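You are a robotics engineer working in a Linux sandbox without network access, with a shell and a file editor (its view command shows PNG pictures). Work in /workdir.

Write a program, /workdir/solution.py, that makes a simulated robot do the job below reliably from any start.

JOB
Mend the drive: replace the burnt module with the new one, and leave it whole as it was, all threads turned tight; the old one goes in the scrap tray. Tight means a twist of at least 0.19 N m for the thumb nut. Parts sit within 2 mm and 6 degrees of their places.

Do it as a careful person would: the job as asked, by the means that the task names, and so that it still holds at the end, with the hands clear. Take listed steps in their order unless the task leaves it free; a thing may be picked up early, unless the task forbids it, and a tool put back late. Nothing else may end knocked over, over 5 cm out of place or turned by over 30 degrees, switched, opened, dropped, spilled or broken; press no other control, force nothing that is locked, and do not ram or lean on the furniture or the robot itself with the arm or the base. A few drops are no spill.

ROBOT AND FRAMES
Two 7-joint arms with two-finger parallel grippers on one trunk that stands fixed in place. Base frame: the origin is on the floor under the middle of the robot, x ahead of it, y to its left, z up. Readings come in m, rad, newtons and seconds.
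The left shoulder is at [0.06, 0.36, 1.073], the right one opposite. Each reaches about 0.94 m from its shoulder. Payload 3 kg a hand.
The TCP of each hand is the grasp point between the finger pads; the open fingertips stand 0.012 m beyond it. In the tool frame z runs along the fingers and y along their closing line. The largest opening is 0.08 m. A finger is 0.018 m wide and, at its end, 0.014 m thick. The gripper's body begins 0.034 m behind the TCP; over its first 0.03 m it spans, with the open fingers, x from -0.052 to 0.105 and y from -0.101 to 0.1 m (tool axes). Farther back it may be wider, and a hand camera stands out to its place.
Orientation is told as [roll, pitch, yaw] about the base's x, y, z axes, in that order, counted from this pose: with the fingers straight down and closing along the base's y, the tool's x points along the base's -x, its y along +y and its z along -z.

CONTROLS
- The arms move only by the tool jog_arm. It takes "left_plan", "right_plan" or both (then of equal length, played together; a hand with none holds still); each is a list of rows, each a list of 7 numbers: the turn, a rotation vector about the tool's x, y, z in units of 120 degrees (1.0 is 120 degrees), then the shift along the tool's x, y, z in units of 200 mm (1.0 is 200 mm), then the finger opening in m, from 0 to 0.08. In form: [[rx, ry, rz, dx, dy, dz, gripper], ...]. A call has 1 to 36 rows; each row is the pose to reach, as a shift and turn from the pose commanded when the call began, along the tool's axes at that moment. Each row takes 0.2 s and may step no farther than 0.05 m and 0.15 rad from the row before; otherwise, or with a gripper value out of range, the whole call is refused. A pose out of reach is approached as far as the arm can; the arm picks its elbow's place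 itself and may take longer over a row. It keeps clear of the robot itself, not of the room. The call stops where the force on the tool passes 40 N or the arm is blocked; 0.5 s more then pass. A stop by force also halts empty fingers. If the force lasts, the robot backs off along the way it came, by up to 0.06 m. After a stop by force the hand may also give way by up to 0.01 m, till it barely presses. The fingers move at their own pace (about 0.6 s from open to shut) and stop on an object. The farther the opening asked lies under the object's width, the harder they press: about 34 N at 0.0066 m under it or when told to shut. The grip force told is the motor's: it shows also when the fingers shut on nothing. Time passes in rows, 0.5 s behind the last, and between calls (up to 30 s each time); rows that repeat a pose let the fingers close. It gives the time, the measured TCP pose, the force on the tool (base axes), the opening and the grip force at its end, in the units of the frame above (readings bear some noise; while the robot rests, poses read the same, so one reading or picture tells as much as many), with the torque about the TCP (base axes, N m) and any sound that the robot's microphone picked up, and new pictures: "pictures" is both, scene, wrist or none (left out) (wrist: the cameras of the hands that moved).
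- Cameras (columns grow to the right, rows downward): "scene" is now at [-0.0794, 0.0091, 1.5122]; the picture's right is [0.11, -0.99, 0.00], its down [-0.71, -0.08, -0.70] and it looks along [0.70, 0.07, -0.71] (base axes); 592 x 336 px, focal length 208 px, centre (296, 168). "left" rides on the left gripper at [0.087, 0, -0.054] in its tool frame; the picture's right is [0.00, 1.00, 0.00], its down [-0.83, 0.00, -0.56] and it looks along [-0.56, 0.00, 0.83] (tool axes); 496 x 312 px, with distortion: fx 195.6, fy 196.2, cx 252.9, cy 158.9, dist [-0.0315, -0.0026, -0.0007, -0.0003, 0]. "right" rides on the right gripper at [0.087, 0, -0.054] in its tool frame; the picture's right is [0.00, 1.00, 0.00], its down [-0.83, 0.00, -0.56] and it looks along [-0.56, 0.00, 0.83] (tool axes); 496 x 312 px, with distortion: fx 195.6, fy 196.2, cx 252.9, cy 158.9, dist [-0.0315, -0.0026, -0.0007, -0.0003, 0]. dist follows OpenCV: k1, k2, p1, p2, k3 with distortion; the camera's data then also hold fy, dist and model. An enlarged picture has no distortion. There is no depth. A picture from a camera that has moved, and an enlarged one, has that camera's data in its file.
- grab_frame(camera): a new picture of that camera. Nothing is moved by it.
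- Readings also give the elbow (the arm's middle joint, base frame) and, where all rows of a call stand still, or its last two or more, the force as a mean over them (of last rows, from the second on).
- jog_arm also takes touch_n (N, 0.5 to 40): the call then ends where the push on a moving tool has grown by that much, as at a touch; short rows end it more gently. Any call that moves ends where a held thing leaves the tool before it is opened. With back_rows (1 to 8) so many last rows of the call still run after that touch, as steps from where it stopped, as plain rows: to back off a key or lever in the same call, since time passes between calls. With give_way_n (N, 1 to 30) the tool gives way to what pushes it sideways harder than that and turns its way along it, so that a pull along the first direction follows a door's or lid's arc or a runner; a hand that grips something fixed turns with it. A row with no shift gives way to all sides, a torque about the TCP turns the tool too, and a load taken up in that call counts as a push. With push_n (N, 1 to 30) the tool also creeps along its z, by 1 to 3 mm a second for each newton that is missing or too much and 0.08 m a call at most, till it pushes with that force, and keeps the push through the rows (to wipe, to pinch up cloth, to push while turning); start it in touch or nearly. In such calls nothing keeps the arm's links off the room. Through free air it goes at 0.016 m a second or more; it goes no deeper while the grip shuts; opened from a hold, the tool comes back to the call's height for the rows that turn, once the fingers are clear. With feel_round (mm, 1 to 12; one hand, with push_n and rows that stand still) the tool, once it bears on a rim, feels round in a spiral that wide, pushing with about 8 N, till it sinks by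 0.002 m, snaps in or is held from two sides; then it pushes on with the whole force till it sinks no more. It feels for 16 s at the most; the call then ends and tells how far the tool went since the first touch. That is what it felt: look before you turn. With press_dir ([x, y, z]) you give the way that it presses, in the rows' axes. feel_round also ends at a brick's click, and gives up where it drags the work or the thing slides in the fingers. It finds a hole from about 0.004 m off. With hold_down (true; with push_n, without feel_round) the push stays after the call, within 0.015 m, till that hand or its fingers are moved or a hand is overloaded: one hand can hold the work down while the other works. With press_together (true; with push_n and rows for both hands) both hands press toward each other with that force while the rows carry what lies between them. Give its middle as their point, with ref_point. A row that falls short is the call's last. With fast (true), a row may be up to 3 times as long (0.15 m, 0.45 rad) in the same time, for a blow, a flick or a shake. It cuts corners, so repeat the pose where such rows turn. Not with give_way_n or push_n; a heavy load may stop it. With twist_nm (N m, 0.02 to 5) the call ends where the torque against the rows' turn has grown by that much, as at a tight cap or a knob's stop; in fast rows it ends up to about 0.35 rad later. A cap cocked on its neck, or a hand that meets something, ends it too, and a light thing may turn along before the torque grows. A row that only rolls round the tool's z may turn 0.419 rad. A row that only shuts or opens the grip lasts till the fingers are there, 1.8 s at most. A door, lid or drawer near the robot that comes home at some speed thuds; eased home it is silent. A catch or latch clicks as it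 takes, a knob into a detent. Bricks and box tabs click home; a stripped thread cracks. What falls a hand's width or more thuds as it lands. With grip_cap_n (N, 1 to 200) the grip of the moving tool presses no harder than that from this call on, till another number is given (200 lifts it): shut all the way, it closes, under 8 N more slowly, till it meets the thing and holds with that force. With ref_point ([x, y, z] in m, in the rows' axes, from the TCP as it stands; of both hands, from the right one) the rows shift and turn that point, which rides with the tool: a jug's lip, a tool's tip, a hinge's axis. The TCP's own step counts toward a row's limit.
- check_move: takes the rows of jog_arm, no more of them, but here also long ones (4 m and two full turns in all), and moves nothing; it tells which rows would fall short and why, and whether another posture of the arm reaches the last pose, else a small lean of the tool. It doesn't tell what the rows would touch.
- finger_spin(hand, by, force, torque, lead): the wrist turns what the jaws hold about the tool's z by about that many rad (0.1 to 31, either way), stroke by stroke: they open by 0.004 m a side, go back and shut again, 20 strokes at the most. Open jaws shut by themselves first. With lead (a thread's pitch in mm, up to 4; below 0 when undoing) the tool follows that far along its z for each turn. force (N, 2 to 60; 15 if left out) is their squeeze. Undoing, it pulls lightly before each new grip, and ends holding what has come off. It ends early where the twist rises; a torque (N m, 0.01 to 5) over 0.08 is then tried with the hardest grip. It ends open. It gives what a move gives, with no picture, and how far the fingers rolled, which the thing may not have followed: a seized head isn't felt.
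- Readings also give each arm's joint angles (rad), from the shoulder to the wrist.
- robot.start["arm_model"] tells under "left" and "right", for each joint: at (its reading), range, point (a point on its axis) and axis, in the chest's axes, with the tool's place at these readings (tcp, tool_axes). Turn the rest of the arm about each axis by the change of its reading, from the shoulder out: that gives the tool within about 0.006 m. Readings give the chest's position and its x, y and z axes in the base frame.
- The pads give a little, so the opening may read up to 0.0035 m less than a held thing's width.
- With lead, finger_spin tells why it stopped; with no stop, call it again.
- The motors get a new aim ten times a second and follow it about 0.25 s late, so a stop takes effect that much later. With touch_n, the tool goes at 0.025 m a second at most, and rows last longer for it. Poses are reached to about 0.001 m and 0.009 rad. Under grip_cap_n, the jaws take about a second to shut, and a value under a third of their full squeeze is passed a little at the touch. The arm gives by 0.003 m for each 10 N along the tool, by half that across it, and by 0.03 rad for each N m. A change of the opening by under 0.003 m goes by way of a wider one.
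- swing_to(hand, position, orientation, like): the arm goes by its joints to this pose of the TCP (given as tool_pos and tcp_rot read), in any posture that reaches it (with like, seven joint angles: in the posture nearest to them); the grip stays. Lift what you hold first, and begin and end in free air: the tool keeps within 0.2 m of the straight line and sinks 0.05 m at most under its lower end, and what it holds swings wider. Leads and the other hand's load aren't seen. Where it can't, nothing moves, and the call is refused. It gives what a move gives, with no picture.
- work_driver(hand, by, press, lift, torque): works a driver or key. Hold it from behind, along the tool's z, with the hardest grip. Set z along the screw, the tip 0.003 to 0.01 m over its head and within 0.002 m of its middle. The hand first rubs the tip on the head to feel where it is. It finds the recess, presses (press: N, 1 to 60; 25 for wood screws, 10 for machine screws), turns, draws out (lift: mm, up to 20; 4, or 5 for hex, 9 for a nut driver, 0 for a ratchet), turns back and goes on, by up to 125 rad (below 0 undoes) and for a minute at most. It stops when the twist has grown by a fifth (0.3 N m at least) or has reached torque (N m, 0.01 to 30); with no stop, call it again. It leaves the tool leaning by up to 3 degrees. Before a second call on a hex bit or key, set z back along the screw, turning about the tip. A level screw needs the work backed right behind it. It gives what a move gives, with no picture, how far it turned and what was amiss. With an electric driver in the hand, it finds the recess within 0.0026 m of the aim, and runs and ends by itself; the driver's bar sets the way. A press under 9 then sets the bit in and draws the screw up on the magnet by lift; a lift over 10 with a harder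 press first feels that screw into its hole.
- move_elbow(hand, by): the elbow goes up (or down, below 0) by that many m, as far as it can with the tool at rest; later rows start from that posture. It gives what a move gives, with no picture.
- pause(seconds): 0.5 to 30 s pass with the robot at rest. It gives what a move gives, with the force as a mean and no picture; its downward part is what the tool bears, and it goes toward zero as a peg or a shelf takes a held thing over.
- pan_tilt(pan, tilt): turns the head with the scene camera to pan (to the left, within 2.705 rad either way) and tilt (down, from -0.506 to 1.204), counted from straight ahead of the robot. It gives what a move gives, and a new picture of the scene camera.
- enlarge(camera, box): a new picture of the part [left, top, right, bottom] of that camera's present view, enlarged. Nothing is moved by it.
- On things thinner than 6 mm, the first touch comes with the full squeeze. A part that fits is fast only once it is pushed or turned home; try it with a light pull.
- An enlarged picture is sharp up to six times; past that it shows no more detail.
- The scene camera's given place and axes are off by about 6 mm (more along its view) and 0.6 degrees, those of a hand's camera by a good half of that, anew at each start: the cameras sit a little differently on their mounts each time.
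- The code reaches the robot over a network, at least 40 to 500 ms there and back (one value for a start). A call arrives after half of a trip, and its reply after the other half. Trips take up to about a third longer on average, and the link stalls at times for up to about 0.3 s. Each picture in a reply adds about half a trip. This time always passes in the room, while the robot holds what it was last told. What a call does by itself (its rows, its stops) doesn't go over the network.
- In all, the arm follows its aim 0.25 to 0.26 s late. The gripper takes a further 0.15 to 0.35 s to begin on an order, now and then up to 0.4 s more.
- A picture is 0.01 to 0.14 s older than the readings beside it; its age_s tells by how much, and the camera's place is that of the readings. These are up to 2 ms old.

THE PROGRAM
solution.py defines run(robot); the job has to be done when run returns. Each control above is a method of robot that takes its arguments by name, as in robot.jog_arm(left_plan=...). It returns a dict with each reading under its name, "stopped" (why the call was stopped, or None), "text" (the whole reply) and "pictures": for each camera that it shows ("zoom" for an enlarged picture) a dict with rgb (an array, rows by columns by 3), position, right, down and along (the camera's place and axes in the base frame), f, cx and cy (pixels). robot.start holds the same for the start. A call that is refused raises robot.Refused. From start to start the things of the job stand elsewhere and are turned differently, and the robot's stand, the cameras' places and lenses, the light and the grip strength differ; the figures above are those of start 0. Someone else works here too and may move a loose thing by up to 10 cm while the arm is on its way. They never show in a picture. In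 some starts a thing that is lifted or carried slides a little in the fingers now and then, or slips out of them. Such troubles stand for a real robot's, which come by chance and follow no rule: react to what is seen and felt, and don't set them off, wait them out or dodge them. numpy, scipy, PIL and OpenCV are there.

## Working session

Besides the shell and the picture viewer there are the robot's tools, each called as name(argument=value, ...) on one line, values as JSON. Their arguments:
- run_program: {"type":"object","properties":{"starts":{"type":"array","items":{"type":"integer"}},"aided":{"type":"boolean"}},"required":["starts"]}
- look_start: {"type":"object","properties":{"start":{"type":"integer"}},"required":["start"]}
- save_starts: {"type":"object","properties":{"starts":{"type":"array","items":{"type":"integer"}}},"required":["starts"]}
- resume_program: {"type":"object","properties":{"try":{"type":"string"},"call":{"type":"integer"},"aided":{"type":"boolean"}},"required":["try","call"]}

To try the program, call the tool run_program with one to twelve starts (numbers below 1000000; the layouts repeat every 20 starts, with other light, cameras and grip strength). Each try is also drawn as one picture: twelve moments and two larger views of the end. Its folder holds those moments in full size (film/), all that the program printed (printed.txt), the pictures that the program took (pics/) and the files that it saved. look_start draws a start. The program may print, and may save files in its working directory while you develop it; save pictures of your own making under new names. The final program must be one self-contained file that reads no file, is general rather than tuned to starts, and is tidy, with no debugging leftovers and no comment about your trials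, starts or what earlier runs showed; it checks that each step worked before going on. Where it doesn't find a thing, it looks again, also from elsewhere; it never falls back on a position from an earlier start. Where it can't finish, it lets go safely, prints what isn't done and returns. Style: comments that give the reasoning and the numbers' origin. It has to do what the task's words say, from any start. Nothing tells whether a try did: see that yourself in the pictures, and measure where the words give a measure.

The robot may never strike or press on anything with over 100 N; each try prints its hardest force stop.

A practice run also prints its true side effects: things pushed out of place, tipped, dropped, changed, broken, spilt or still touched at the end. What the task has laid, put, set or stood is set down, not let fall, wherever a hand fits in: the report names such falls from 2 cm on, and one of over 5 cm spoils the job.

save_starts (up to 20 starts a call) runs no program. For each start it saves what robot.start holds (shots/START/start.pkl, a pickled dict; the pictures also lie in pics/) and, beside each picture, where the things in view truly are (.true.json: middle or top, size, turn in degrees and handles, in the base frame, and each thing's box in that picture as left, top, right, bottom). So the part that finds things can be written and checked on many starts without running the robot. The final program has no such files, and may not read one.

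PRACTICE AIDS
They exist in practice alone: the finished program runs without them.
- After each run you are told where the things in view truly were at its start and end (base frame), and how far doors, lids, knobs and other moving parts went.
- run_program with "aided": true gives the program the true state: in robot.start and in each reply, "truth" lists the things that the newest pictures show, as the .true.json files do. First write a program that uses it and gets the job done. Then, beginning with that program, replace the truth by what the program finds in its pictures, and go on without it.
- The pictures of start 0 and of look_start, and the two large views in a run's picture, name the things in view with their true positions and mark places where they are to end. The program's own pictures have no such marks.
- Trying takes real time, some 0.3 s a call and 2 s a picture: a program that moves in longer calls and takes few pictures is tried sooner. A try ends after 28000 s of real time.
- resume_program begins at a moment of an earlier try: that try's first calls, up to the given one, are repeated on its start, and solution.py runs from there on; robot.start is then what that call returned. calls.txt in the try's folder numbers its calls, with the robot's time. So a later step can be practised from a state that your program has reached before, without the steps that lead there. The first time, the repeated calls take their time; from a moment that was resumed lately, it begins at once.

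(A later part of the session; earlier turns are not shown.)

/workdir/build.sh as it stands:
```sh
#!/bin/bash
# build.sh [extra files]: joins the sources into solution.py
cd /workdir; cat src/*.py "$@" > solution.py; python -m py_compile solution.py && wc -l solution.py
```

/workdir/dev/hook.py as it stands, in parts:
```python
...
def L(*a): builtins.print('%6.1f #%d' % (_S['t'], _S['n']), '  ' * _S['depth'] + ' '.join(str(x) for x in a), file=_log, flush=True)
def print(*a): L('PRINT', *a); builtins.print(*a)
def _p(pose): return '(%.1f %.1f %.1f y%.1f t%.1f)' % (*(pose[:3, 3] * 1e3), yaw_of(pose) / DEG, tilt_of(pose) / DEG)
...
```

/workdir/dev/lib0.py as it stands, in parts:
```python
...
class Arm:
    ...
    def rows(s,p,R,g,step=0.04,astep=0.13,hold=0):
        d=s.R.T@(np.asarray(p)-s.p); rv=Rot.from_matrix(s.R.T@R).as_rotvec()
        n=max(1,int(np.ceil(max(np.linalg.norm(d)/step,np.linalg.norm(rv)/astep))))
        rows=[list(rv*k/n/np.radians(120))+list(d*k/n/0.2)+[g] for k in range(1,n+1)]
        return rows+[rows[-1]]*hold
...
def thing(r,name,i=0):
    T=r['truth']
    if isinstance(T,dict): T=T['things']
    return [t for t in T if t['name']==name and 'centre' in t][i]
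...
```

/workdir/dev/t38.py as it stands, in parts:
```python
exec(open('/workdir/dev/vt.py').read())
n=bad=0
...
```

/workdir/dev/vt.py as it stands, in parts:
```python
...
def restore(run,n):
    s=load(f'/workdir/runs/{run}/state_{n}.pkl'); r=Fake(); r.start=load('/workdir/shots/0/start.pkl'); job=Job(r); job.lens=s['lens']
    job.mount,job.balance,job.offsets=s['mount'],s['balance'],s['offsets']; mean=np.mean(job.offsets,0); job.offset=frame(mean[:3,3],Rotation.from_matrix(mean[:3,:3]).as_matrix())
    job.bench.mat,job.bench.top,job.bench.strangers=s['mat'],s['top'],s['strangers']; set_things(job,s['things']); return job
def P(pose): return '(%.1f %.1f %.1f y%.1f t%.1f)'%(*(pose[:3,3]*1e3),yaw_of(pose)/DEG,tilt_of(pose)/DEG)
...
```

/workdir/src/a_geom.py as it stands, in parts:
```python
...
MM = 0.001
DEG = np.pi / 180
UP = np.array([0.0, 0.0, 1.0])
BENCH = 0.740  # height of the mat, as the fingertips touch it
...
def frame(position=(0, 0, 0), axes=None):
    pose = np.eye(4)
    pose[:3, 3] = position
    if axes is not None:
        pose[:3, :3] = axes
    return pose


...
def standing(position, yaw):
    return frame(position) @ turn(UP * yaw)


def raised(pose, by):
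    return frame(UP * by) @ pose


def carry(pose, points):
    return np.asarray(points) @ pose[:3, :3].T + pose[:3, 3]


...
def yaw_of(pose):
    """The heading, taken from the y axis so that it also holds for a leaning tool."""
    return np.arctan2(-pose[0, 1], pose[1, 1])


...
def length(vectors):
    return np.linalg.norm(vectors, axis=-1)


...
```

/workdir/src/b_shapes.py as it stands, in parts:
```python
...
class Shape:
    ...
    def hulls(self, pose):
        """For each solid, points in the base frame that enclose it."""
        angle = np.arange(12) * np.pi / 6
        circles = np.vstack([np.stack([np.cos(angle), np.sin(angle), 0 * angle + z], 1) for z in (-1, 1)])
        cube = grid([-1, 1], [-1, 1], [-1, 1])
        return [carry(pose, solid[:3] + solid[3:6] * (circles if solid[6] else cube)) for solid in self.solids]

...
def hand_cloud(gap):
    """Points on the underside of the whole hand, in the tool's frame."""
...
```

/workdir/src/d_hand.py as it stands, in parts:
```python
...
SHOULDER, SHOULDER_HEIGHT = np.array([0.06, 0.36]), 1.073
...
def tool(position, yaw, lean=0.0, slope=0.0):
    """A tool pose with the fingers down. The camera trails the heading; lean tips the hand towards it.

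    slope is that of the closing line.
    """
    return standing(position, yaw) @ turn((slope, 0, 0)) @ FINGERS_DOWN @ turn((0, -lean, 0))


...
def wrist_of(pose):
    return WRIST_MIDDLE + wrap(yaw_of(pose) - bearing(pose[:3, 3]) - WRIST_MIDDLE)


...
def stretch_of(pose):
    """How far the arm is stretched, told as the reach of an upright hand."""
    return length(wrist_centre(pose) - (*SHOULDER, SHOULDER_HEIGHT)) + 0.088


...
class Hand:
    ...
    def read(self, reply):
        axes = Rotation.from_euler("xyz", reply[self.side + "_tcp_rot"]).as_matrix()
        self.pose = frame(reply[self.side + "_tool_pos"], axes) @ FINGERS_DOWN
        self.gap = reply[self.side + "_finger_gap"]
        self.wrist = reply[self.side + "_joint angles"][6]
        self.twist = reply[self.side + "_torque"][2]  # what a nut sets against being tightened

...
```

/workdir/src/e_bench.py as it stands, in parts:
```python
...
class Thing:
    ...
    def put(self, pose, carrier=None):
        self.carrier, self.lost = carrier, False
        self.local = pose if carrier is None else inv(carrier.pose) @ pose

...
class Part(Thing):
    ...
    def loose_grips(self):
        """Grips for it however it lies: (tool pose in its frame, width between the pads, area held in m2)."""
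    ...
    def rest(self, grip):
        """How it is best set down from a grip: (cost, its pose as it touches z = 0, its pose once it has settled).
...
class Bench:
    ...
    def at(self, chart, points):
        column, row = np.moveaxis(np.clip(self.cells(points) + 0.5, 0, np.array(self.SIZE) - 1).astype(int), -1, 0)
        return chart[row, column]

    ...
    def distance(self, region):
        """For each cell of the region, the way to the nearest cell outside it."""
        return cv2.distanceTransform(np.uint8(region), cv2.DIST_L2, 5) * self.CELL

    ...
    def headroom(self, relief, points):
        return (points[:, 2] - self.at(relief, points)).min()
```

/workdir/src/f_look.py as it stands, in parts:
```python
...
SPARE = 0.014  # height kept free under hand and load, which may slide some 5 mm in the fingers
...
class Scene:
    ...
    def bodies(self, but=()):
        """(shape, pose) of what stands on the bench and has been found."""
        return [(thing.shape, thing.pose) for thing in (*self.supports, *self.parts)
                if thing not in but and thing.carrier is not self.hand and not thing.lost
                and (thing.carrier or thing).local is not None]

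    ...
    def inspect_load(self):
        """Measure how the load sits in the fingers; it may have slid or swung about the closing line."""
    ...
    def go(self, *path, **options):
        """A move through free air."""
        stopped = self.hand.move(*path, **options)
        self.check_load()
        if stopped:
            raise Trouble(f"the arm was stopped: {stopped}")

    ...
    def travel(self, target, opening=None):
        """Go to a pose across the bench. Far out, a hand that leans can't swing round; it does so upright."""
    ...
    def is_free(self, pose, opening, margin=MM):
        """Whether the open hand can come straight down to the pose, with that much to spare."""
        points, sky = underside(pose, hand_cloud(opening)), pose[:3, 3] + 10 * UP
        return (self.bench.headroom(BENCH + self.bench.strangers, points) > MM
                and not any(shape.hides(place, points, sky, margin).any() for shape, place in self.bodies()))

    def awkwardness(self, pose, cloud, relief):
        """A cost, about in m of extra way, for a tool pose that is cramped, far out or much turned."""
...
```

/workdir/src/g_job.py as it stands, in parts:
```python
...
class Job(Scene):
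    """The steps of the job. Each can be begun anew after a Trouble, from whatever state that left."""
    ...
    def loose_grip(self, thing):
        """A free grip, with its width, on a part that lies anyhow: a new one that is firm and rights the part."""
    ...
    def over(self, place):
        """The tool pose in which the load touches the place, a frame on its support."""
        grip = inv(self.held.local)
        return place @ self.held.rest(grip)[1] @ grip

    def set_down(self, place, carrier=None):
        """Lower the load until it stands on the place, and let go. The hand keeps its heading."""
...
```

```bash
cd /workdir; cat > dev/t39.py <<'EOF'
exec(open('/workdir/dev/vt.py').read())
for p,l in (((899.3,175.8,800.8),35),((891.9,165.1,806.6),35),((893.3,183.6,801.8),30),((845,172,826),0)):
    print('limit',round(stretch_of(tool(np.array(p)*MM,-64.8*DEG,l*DEG)),4))
job=restore('044_start14',179); sink=job.layers[0]
job.hand.wrist=-0.8
sink.put(standing((0.9192,0.1543,0.740),-64.6*DEG))
relief=job.bench.relief([],0); rows=[]
for grip,width,area in sink.loose_grips():
    pose,cloud=sink.pose@grip,hand_cloud(width+0.012)
    if job.bench.headroom(relief,carry(pose,cloud))>1.5*MM: rows.append((stretch_of(raised(pose,0.03)),pose,width,area,grip))
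rows.sort(key=lambda r:r[0]); k=0
for s,pose,width,area,grip in rows:
    if job.is_free(pose,width+0.012,MM):
        print('%.3f'%s,P(pose),'w',width,'area',round(area*1e6),'rest',round(sink.rest(grip)[0],2),'wrist %.2f'%wrist_of(pose),'awk %.2f'%job.awkwardness(pose,hand_cloud(width+0.012),relief)); k+=1
        if k>12: break
EOF
python dev/t39.py
```

```text
limit 0.8071
limit 0.8003
limit 0.8053
limit 0.8083
0.804 (907.8 178.3 764.6 y115.4 t125.0) w 0.05 area 104 rest 0.0 wrist 2.29 awk 1.99
0.805 (907.8 178.3 762.6 y115.4 t125.0) w 0.05 area 132 rest 0.0 wrist 2.29 awk 2.00
0.805 (907.8 178.3 760.6 y115.4 t125.0) w 0.05 area 152 rest 0.0 wrist 2.29 awk 2.02
0.806 (907.8 178.3 758.6 y115.4 t125.0) w 0.05 area 164 rest 0.0 wrist 2.29 awk 2.04
0.810 (906.7 180.6 766.1 y115.4 t140.0) w 0.05 area 60 rest 0.0 wrist 2.28 awk 2.12
0.810 (906.7 180.6 764.1 y115.4 t140.0) w 0.05 area 76 rest 0.0 wrist 2.28 awk 2.13
0.811 (906.7 180.6 762.1 y115.4 t140.0) w 0.05 area 92 rest 0.0 wrist 2.28 awk 2.14
0.811 (908.4 177.0 770.1 y115.4 t140.0) w 0.05 area 52 rest 0.0 wrist 2.29 awk 2.16
0.812 (908.4 177.0 768.1 y115.4 t140.0) w 0.05 area 76 rest 0.0 wrist 2.29 awk 2.17
0.812 (908.4 177.0 766.1 y115.4 t140.0) w 0.05 area 108 rest 0.0 wrist 2.29 awk 2.19
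0.813 (908.4 177.0 764.1 y115.4 t140.0) w 0.05 area 132 rest 0.0 wrist 2.29 awk 2.20
0.813 (908.4 177.0 762.1 y115.4 t140.0) w 0.05 area 156 rest 0.0 wrist 2.29 awk 2.21
0.813 (910.1 173.4 772.1 y115.4 t140.0) w 0.05 area 48 rest 0.0 wrist 2.29 awk 2.21
```

```bash
cd /workdir; cat > dev/t40.py <<'EOF'
exec(open('/workdir/dev/vt.py').read())
job=restore('044_start14',179); job.hand.wrist=-0.8
job.bench.strangers*=0
for t in job.parts: t.lost=True
job.drive.put(standing((0.4,0,0.74),0))
for t in (job.layers[0],job.layers[2],job.nuts[0],job.new):
  for d in (0.82,0.85):
    out=[]
    for yaw in (range(0,180,20) if t.symmetry else [0]):
        job.tried=[]; t.put(standing((0.06+d*np.cos(-0.3),0.36+d*np.sin(-0.3),0.740),yaw*DEG-0.3))
        try:
            g,w=job.loose_grip(t); pose=t.pose@g
            out.append('%d:%.3f/l%.0f/w%.1f/o%.0f'%(yaw,stretch_of(raised(pose,0.03)),np.arcsin(-pose[2,0])/DEG,wrist_of(pose),1e3*length((carry(pose,(0,0,0.006))-t.middle)[:2])))
        except Trouble as e: out.append('%d:none'%yaw)
    print(t.name,d,' '.join(out),flush=True); t.lost=True
EOF
time python dev/t40.py
```

```text
heat sink 0.82 0:0.763/l20/w0.1/o1 20:0.766/l20/w0.4/o1 40:0.768/l-25/w-2.4/o1 60:0.773/l-50/w-2.0/o2 80:0.768/l10/w-0.1/o24 100:0.768/l10/w0.2/o24 120:0.775/l35/w-1.0/o13 140:0.760/l30/w-0.6/o1 160:0.766/l20/w-0.3/o1
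heat sink 0.85 0:0.771/l30/w0.1/o1 20:0.767/l35/w0.4/o1 40:0.768/l-50/w-2.4/o2 60:0.762/l30/w-0.5/o25 80:0.770/l20/w-0.1/o25 100:0.740/l-40/w-2.9/o21 120:0.751/l-40/w-2.5/o21 140:0.773/l35/w-0.7/o13 160:0.767/l35/w-0.3/o1
finger guard 0.82 0:0.763/l20/w0.1/o1 20:0.766/l20/w0.4/o1 40:0.768/l-25/w-2.4/o1 60:0.773/l-50/w-2.0/o6 80:0.711/l-50/w-3.3/o18 100:0.711/l-50/w-2.9/o18 120:0.719/l-50/w-2.5/o18 140:0.774/l20/w-0.6/o5 160:0.766/l20/w-0.3/o1
finger guard 0.85 0:0.773/l-25/w-3.1/o9 20:0.756/l-50/w-2.7/o2 40:0.770/l-50/w-2.4/o2 60:0.747/l-50/w-3.6/o18 80:0.740/l-50/w-3.3/o18 100:0.740/l-50/w-2.9/o18 120:0.747/l-50/w-2.5/o18 140:0.775/l-50/w-2.2/o18 160:0.772/l30/w-0.3/o5
first nut 0.82 0:0.767/l20/w-0.3/o1
first nut 0.85 0:0.771/l30/w0.1/o1
new module 0.82 0:0.763/l20/w0.1/o1 20:0.766/l20/w0.4/o1 40:0.771/l30/w-0.8/o1 60:0.771/l20/w-0.5/o1 80:0.764/l20/w-0.1/o1 100:0.764/l20/w0.2/o1 120:0.771/l20/w0.6/o1 140:0.760/l30/w-0.6/o1 160:0.766/l20/w-0.3/o1
new module 0.85 0:0.771/l30/w0.1/o1 20:0.772/l30/w0.4/o5 40:0.769/l-50/w-2.4/o2 60:0.775/l30/w-0.5/o9 80:0.772/l30/w-0.1/o1 100:0.772/l30/w0.2/o1 120:0.760/l-50/w-2.6/o2 140:0.781/l30/w-0.7/o13 160:0.772/l30/w-0.3/o5
real	1m54.505s
user	1m49.485s
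sys	0m0.102s
```

```bash
cd /workdir; cat > dev/inject2.py <<'EOF'


# ---- practice only: shove parts out beyond the upright hand's reach before they are taken again
_done = set(); _rng = np.random.default_rng(5)
_pick = Job.pick
def _pick2(self, thing, *a):
    global _rng
    if not _done: _rng = np.random.default_rng(int(abs(self.lens['position'][1]) * 1e4) + 1); _done.add(0)
    if thing.carrier is None and thing.name not in _done and thing is not self.burnt and (a and a[0] is not None or thing.name == 'first nut'):
        _done.add(thing.name); b = self.bench
        relief = b.relief(self.bodies(but=[thing]), 6 * MM); room = b.distance(b.mat & (relief < BENCH + MM))
        good = []
        for ang in np.arange(-0.9, 0.4, 0.03):
            u = np.array([np.cos(ang), np.sin(ang), 0]); pts = np.array([np.array([*SHOULDER, BENCH]) + u * d for d in (0.70, 0.76, 0.8, 0.85, 0.88)])
            r = b.at(room, pts); good.append((min(r[0] + 0.03, r[1:].min()), ang, u, pts[1]))
        r, ang, u, p = max(good, key=lambda g: g[0]); L('INJECT room', round(r, 3))
        if r > 0.05:
            _pick(self, thing); yaw = ang + _rng.uniform(-1.7, 0.9)
            place = standing(p, yaw - yaw_of(self.over(frame())))
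            self.travel(raised(self.over(place), SPARE + 0.004)); self.inspect_load(); self.set_down(place)
            pts = np.vstack(thing.shape.hulls(thing.pose)); back = ((pts - thing.middle) @ u).min()
            start = tool(thing.middle * (1, 1, 0) + u * (back - 0.018) + UP * (BENCH + 0.022), ang, 28 * DEG) @ frame((0, 0, 0.005))
            self.travel(raised(start, 0.04), 0.0); self.go(start, step=0.01)
            d = _rng.uniform(0.055, 0.085); self.go(frame(u * (d + 0.008)) @ start, step=0.004); self.go(frame(u * (d - 0.01)) @ raised(start, 0.01), frame(u * (d - 0.03)) @ raised(start, 0.07), step=0.02)
            L('INJECT shove', thing.name, round(d, 3), _p(thing.pose))
    _pick(self, thing, *a)
Job.pick = _pick2
EOF
./build.sh dev/hook.py dev/inject2.py
```

```text
2021 solution.py
```

run_program(starts=[11,7,202,216,1,4], aided=true)

```text
start 11: the program ran to its end; ended at 740 s after 422 calls; force stops 0; side effects: none; picture: runs/046_start11/film.png
truly, at the start (base frame, m): motor drive middle [0.597, 0.07, 0.787], turned -163.0 degrees; new module middle [0.355, -0.074, 0.755], turned -54.0 degrees; drive heat sink middle [0.597, 0.07, 0.786], turned -163.0 degrees; drive fan middle [0.597, 0.07, 0.805], turned -163.0 degrees; finger guard middle [0.597, 0.07, 0.818], turned -163.0 degrees; thumb nut middle [0.632, 0.081, 0.83], turned -163.0 degrees; thumb nut middle [0.563, 0.059, 0.83], turned -163.0 degrees; scrap tray top [0.561, -0.139, 0.744], turned -13.0 degrees; scrap tray middle [0.561, -0.139, 0.752], turned -13.0 degrees; spares plate middle [0.355, -0.074, 0.744], turned -144.0 degrees; motor drive leaflet middle [0.832, -0.15, 0.873], turned -133.0 degrees
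truly, at the end (base frame, m): motor drive middle [0.592, 0.072, 0.787], turned -162.0 degrees; new module middle [0.592, 0.071, 0.767], turned -162.0 degrees; drive heat sink middle [0.592, 0.071, 0.786], turned -162.0 degrees; drive fan middle [0.592, 0.071, 0.805], turned -162.0 degrees; finger guard middle [0.591, 0.071, 0.818], turned -162.0 degrees; thumb nut middle [0.626, 0.083, 0.83], turned 32.0 degrees; thumb nut middle [0.557, 0.061, 0.83], turned 137.0 degrees; burnt module middle [0.559, -0.141, 0.751], turned 168.0 degrees; scrap tray top [0.561, -0.139, 0.744], turned -13.0 degrees; spares plate middle [0.355, -0.074, 0.744], turned -144.0 degrees
The drive is mended, both nuts are tight and the burnt module lies in the scrap tray.

start 7: the program ran to its end; ended at 731 s after 433 calls; force stops 0; side effects: none; picture: runs/046_start7/film.png
truly, at the start (base frame, m): motor drive middle [0.64, 0.216, 0.787], turned -133.0 degrees; new module middle [0.394, 0.021, 0.755], turned -50.0 degrees; drive heat sink middle [0.641, 0.216, 0.786], turned -133.0 degrees; drive fan middle [0.641, 0.216, 0.805], turned -133.0 degrees; finger guard middle [0.64, 0.216, 0.818], turned -133.0 degrees; thumb nut middle [0.665, 0.242, 0.83], turned -133.0 degrees; thumb nut middle [0.616, 0.19, 0.83], turned -133.0 degrees; scrap tray top [0.527, -0.084, 0.744], turned -148.0 degrees; motor drive leaflet middle [0.808, -0.059, 0.873], turned -134.0 degrees; scrap tray middle [0.527, -0.084, 0.752], turned -148.0 degrees
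truly, at the end (base frame, m): motor drive middle [0.628, 0.221, 0.787], turned -130.0 degrees; new module middle [0.628, 0.221, 0.767], turned -130.0 degrees; drive heat sink middle [0.629, 0.221, 0.786], turned -130.0 degrees; drive fan middle [0.628, 0.22, 0.805], turned -130.0 degrees; finger guard middle [0.628, 0.22, 0.818], turned -130.0 degrees; thumb nut middle [0.651, 0.248, 0.83], turned 96.0 degrees; thumb nut middle [0.605, 0.193, 0.83], turned 149.0 degrees; burnt module middle [0.526, -0.084, 0.751], turned -162.0 degrees; scrap tray top [0.527, -0.084, 0.744], turned -148.0 degrees; spares plate middle [0.394, 0.021, 0.744], turned -140.0 degrees
The drive is mended, both nuts are tight and the burnt module lies in the scrap tray.

start 202: the program ran to its end; ended at 754 s after 453 calls; force stops 0; side effects: none; picture: runs/046_start202/film.png
truly, at the start (base frame, m): motor drive middle [0.66, 0.194, 0.787], turned -119.0 degrees; new module middle [0.415, 0.03, 0.755], turned -27.0 degrees; drive heat sink middle [0.66, 0.193, 0.786], turned -119.0 degrees; drive fan middle [0.66, 0.193, 0.805], turned -119.0 degrees; finger guard middle [0.66, 0.194, 0.818], turned -119.0 degrees; thumb nut middle [0.677, 0.225, 0.83], turned -119.0 degrees; thumb nut middle [0.643, 0.162, 0.83], turned -119.0 degrees; scrap tray top [0.53, -0.049, 0.744], turned -135.0 degrees; spares plate middle [0.415, 0.03, 0.744], turned -117.0 degrees; scrap tray middle [0.53, -0.049, 0.752], turned -135.0 degrees
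truly, at the end (base frame, m): motor drive middle [0.658, 0.196, 0.787], turned -119.0 degrees; new module middle [0.658, 0.196, 0.767], turned -119.0 degrees; drive heat sink middle [0.658, 0.195, 0.786], turned -119.0 degrees; drive fan middle [0.658, 0.196, 0.805], turned -119.0 degrees; finger guard middle [0.658, 0.196, 0.818], turned -119.0 degrees; thumb nut middle [0.675, 0.227, 0.83], turned 96.0 degrees; thumb nut middle [0.64, 0.165, 0.83], turned -130.0 degrees; burnt module middle [0.532, -0.05, 0.751], turned -135.0 degrees; scrap tray top [0.53, -0.049, 0.744], turned -135.0 degrees; spares plate middle [0.415, 0.03, 0.744], turned -117.0 degrees; scrap tray middle [0.53, -0.049, 0.752], turned -135.0 degrees
The drive is mended, both nuts are tight and the burnt module lies in the scrap tray.

start 216: the program ran to its end; ended at 1053 s after 654 calls; force stops 0; side effects: none; picture: runs/046_start216/film.png
truly, at the start (base frame, m): motor drive middle [0.691, 0.11, 0.787], turned -145.0 degrees; new module middle [0.382, 0.085, 0.755], turned -56.0 degrees; drive heat sink middle [0.691, 0.11, 0.786], turned -145.0 degrees; drive fan middle [0.691, 0.11, 0.805], turned -145.0 degrees; finger guard middle [0.691, 0.11, 0.818], turned -145.0 degrees; thumb nut middle [0.72, 0.13, 0.83], turned -145.0 degrees; thumb nut middle [0.661, 0.089, 0.83], turned -145.0 degrees; scrap tray top [0.497, 0.192, 0.744], turned -52.0 degrees; spares plate middle [0.382, 0.085, 0.744], turned -146.0 degrees; scrap tray middle [0.497, 0.192, 0.752], turned -52.0 degrees; motor drive leaflet middle [0.798, -0.049, 0.873], turned -135.0 degrees; placer nozzle middle [0.868, 0.442, 0.769], turned -135.0 degrees
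truly, at the end (base frame, m): motor drive middle [0.696, 0.11, 0.787], turned -147.0 degrees; drive heat sink middle [0.697, 0.11, 0.786], turned -148.0 degrees; drive fan middle [0.696, 0.11, 0.805], turned -148.0 degrees; finger guard middle [0.697, 0.11, 0.818], turned -148.0 degrees; thumb nut middle [0.727, 0.129, 0.83], turned 88.0 degrees; thumb nut middle [0.666, 0.091, 0.83], turned 65.0 degrees; burnt module middle [0.497, 0.191, 0.751], turned 128.0 degrees; scrap tray top [0.497, 0.192, 0.744], turned -52.0 degrees; scrap tray middle [0.497, 0.192, 0.752], turned -52.0 degrees; spares plate middle [0.382, 0.085, 0.744], turned -146.0 degrees; motor drive leaflet middle [0.798, -0.049, 0.873], turned -135.0 degrees
Trying again, as the new module doesn't go down to its place.
The drive is mended, both nuts are tight and the burnt module lies in the scrap tray.

start 1: the program ran to its end; ended at 726 s after 419 calls; force stops 0; side effects: none; picture: runs/046_start1/film.png
truly, at the start (base frame, m): motor drive middle [0.649, 0.241, 0.787], turned -163.0 degrees; new module middle [0.38, 0.078, 0.755], turned -38.0 degrees; drive heat sink middle [0.649, 0.24, 0.786], turned -163.0 degrees; drive fan middle [0.649, 0.24, 0.805], turned -163.0 degrees; finger guard middle [0.649, 0.241, 0.818], turned -163.0 degrees; thumb nut middle [0.683, 0.251, 0.83], turned -163.0 degrees; thumb nut middle [0.615, 0.23, 0.83], turned -163.0 degrees; scrap tray top [0.617, 0.023, 0.744], turned -25.0 degrees; motor drive leaflet middle [0.798, -0.049, 0.873], turned -135.0 degrees; scrap tray middle [0.617, 0.023, 0.752], turned -25.0 degrees; spares plate middle [0.38, 0.078, 0.744], turned -128.0 degrees
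truly, at the end (base frame, m): motor drive middle [0.643, 0.245, 0.787], turned -164.0 degrees; new module middle [0.643, 0.245, 0.767], turned -164.0 degrees; drive heat sink middle [0.643, 0.245, 0.786], turned -164.0 degrees; drive fan middle [0.643, 0.245, 0.805], turned -164.0 degrees; finger guard middle [0.643, 0.245, 0.818], turned -164.0 degrees; thumb nut middle [0.678, 0.255, 0.83], turned 52.0 degrees; thumb nut middle [0.609, 0.235, 0.83], turned 60.0 degrees; burnt module middle [0.617, 0.023, 0.751], turned 155.0 degrees; scrap tray top [0.617, 0.023, 0.744], turned -25.0 degrees; spares plate middle [0.38, 0.078, 0.744], turned -128.0 degrees; scrap tray middle [0.617, 0.023, 0.752], turned -25.0 degrees
The drive is mended, both nuts are tight and the burnt module lies in the scrap tray.

start 4: the program ran to its end; ended at 816 s after 420 calls; force stops 0; side effects: none; picture: runs/046_start4/film.png
truly, at the start (base frame, m): motor drive middle [0.663, 0.245, 0.787], turned -129.0 degrees; new module middle [0.35, 0.107, 0.755], turned -57.0 degrees; drive heat sink middle [0.663, 0.245, 0.786], turned -129.0 degrees; drive fan middle [0.663, 0.245, 0.805], turned -129.0 degrees; finger guard middle [0.663, 0.245, 0.818], turned -129.0 degrees; thumb nut middle [0.686, 0.273, 0.83], turned -129.0 degrees; thumb nut middle [0.64, 0.217, 0.83], turned -129.0 degrees; scrap tray top [0.575, -0.011, 0.744], turned -77.0 degrees; spares plate middle [0.35, 0.107, 0.744], turned -147.0 degrees; scrap tray middle [0.575, -0.011, 0.752], turned -77.0 degrees
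truly, at the end (base frame, m): motor drive middle [0.663, 0.244, 0.787], turned -128.0 degrees; new module middle [0.663, 0.244, 0.767], turned -128.0 degrees; drive heat sink middle [0.663, 0.244, 0.786], turned -128.0 degrees; drive fan middle [0.663, 0.244, 0.805], turned -129.0 degrees; finger guard middle [0.663, 0.244, 0.818], turned -128.0 degrees; thumb nut middle [0.685, 0.272, 0.83], turned 99.0 degrees; thumb nut middle [0.641, 0.216, 0.83], turned 152.0 degrees; burnt module middle [0.574, -0.011, 0.751], turned -91.0 degrees; scrap tray top [0.575, -0.011, 0.744], turned -77.0 degrees; spares plate middle [0.35, 0.107, 0.744], turned -147.0 degrees; scrap tray middle [0.575, -0.011, 0.752], turned -77.0 degrees
The drive is mended, both nuts are tight and the burnt module lies in the scrap tray.
```

```bash
cd /workdir; for r in runs/046_*; do echo $r; grep -e "INJECT" -e "< confirm" -e "< loose" -e TROUBLE $r/log.txt | sed -E 's/ +/ /g' | cut -c1-150; done
```

```text
runs/046_start1
 334.3 #154 INJECT room 0.038
 369.4 #180 INJECT room 0.048
 402.9 #205 INJECT room 0.048
 431.3 #228 INJECT room 0.048
 456.9 #249 INJECT room 0.048
runs/046_start11
 335.5 #154 INJECT room 0.032
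 371.8 #182 INJECT room 0.05
 406.2 #207 INJECT room 0.05
 436.1 #231 INJECT room 0.05
 464.2 #252 INJECT room 0.05
runs/046_start202
 342.0 #162 INJECT room 0.038
 380.3 #196 INJECT room 0.038
 417.0 #225 INJECT room 0.038
 457.6 #261 INJECT room 0.038
 487.8 #287 INJECT room 0.038
runs/046_start216
 326.6 #152 INJECT room 0.04
 405.8 #237 !! TROUBLE the new module doesn't go down to its place
 486.9 #322 INJECT room 0.04
 521.0 #349 INJECT room 0.04
 550.2 #373 INJECT room 0.068
 582.3 #393 INJECT shove finger guard 0.057 (812.3 244.9 740.0 y146.0 t0.0)
 586.5 #397 < loose (856.7 235.3 756.5 y-38.0 t160.0) lean 20 w 50.0 rest 0.00 cpu 0.7
 627.4 #420 < confirm True (810.7 239.4 740.3 y142.0 t0.1) ERR [0.7 0.4 0.3] y0.0 tilt 0
 685.0 #442 INJECT room 0.068
 718.6 #463 INJECT shove first nut 0.066 (810.9 246.8 740.0 y3.1 t0.0)
 742.5 #474 < confirm True (882.1 235.6 740.2 y3.1 t0.6) ERR [0. 0.6 0.7] y-10.9 tilt 0
 742.5 #474 < loose (878.8 236.6 757.7 y160.6 t155.0) lean -25 w 24.5 rest 0.00 cpu 1.1
 794.9 #497 < confirm True (808.7 240.1 740.3 y3.0 t1.0) ERR [0.6 0.2 0.8] y-11.0 tilt 0
runs/046_start4
 359.2 #151 INJECT room 0.04
 396.5 #178 INJECT room 0.04
 436.3 #205 INJECT room 0.04
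 470.9 #228 INJECT room 0.04
 502.9 #250 INJECT room 0.04
runs/046_start7
 333.9 #159 INJECT room 0.03
 365.4 #185 INJECT room 0.032
 398.4 #211 INJECT room 0.032
 430.2 #239 INJECT room 0.032
 461.4 #266 INJECT room 0.032
```

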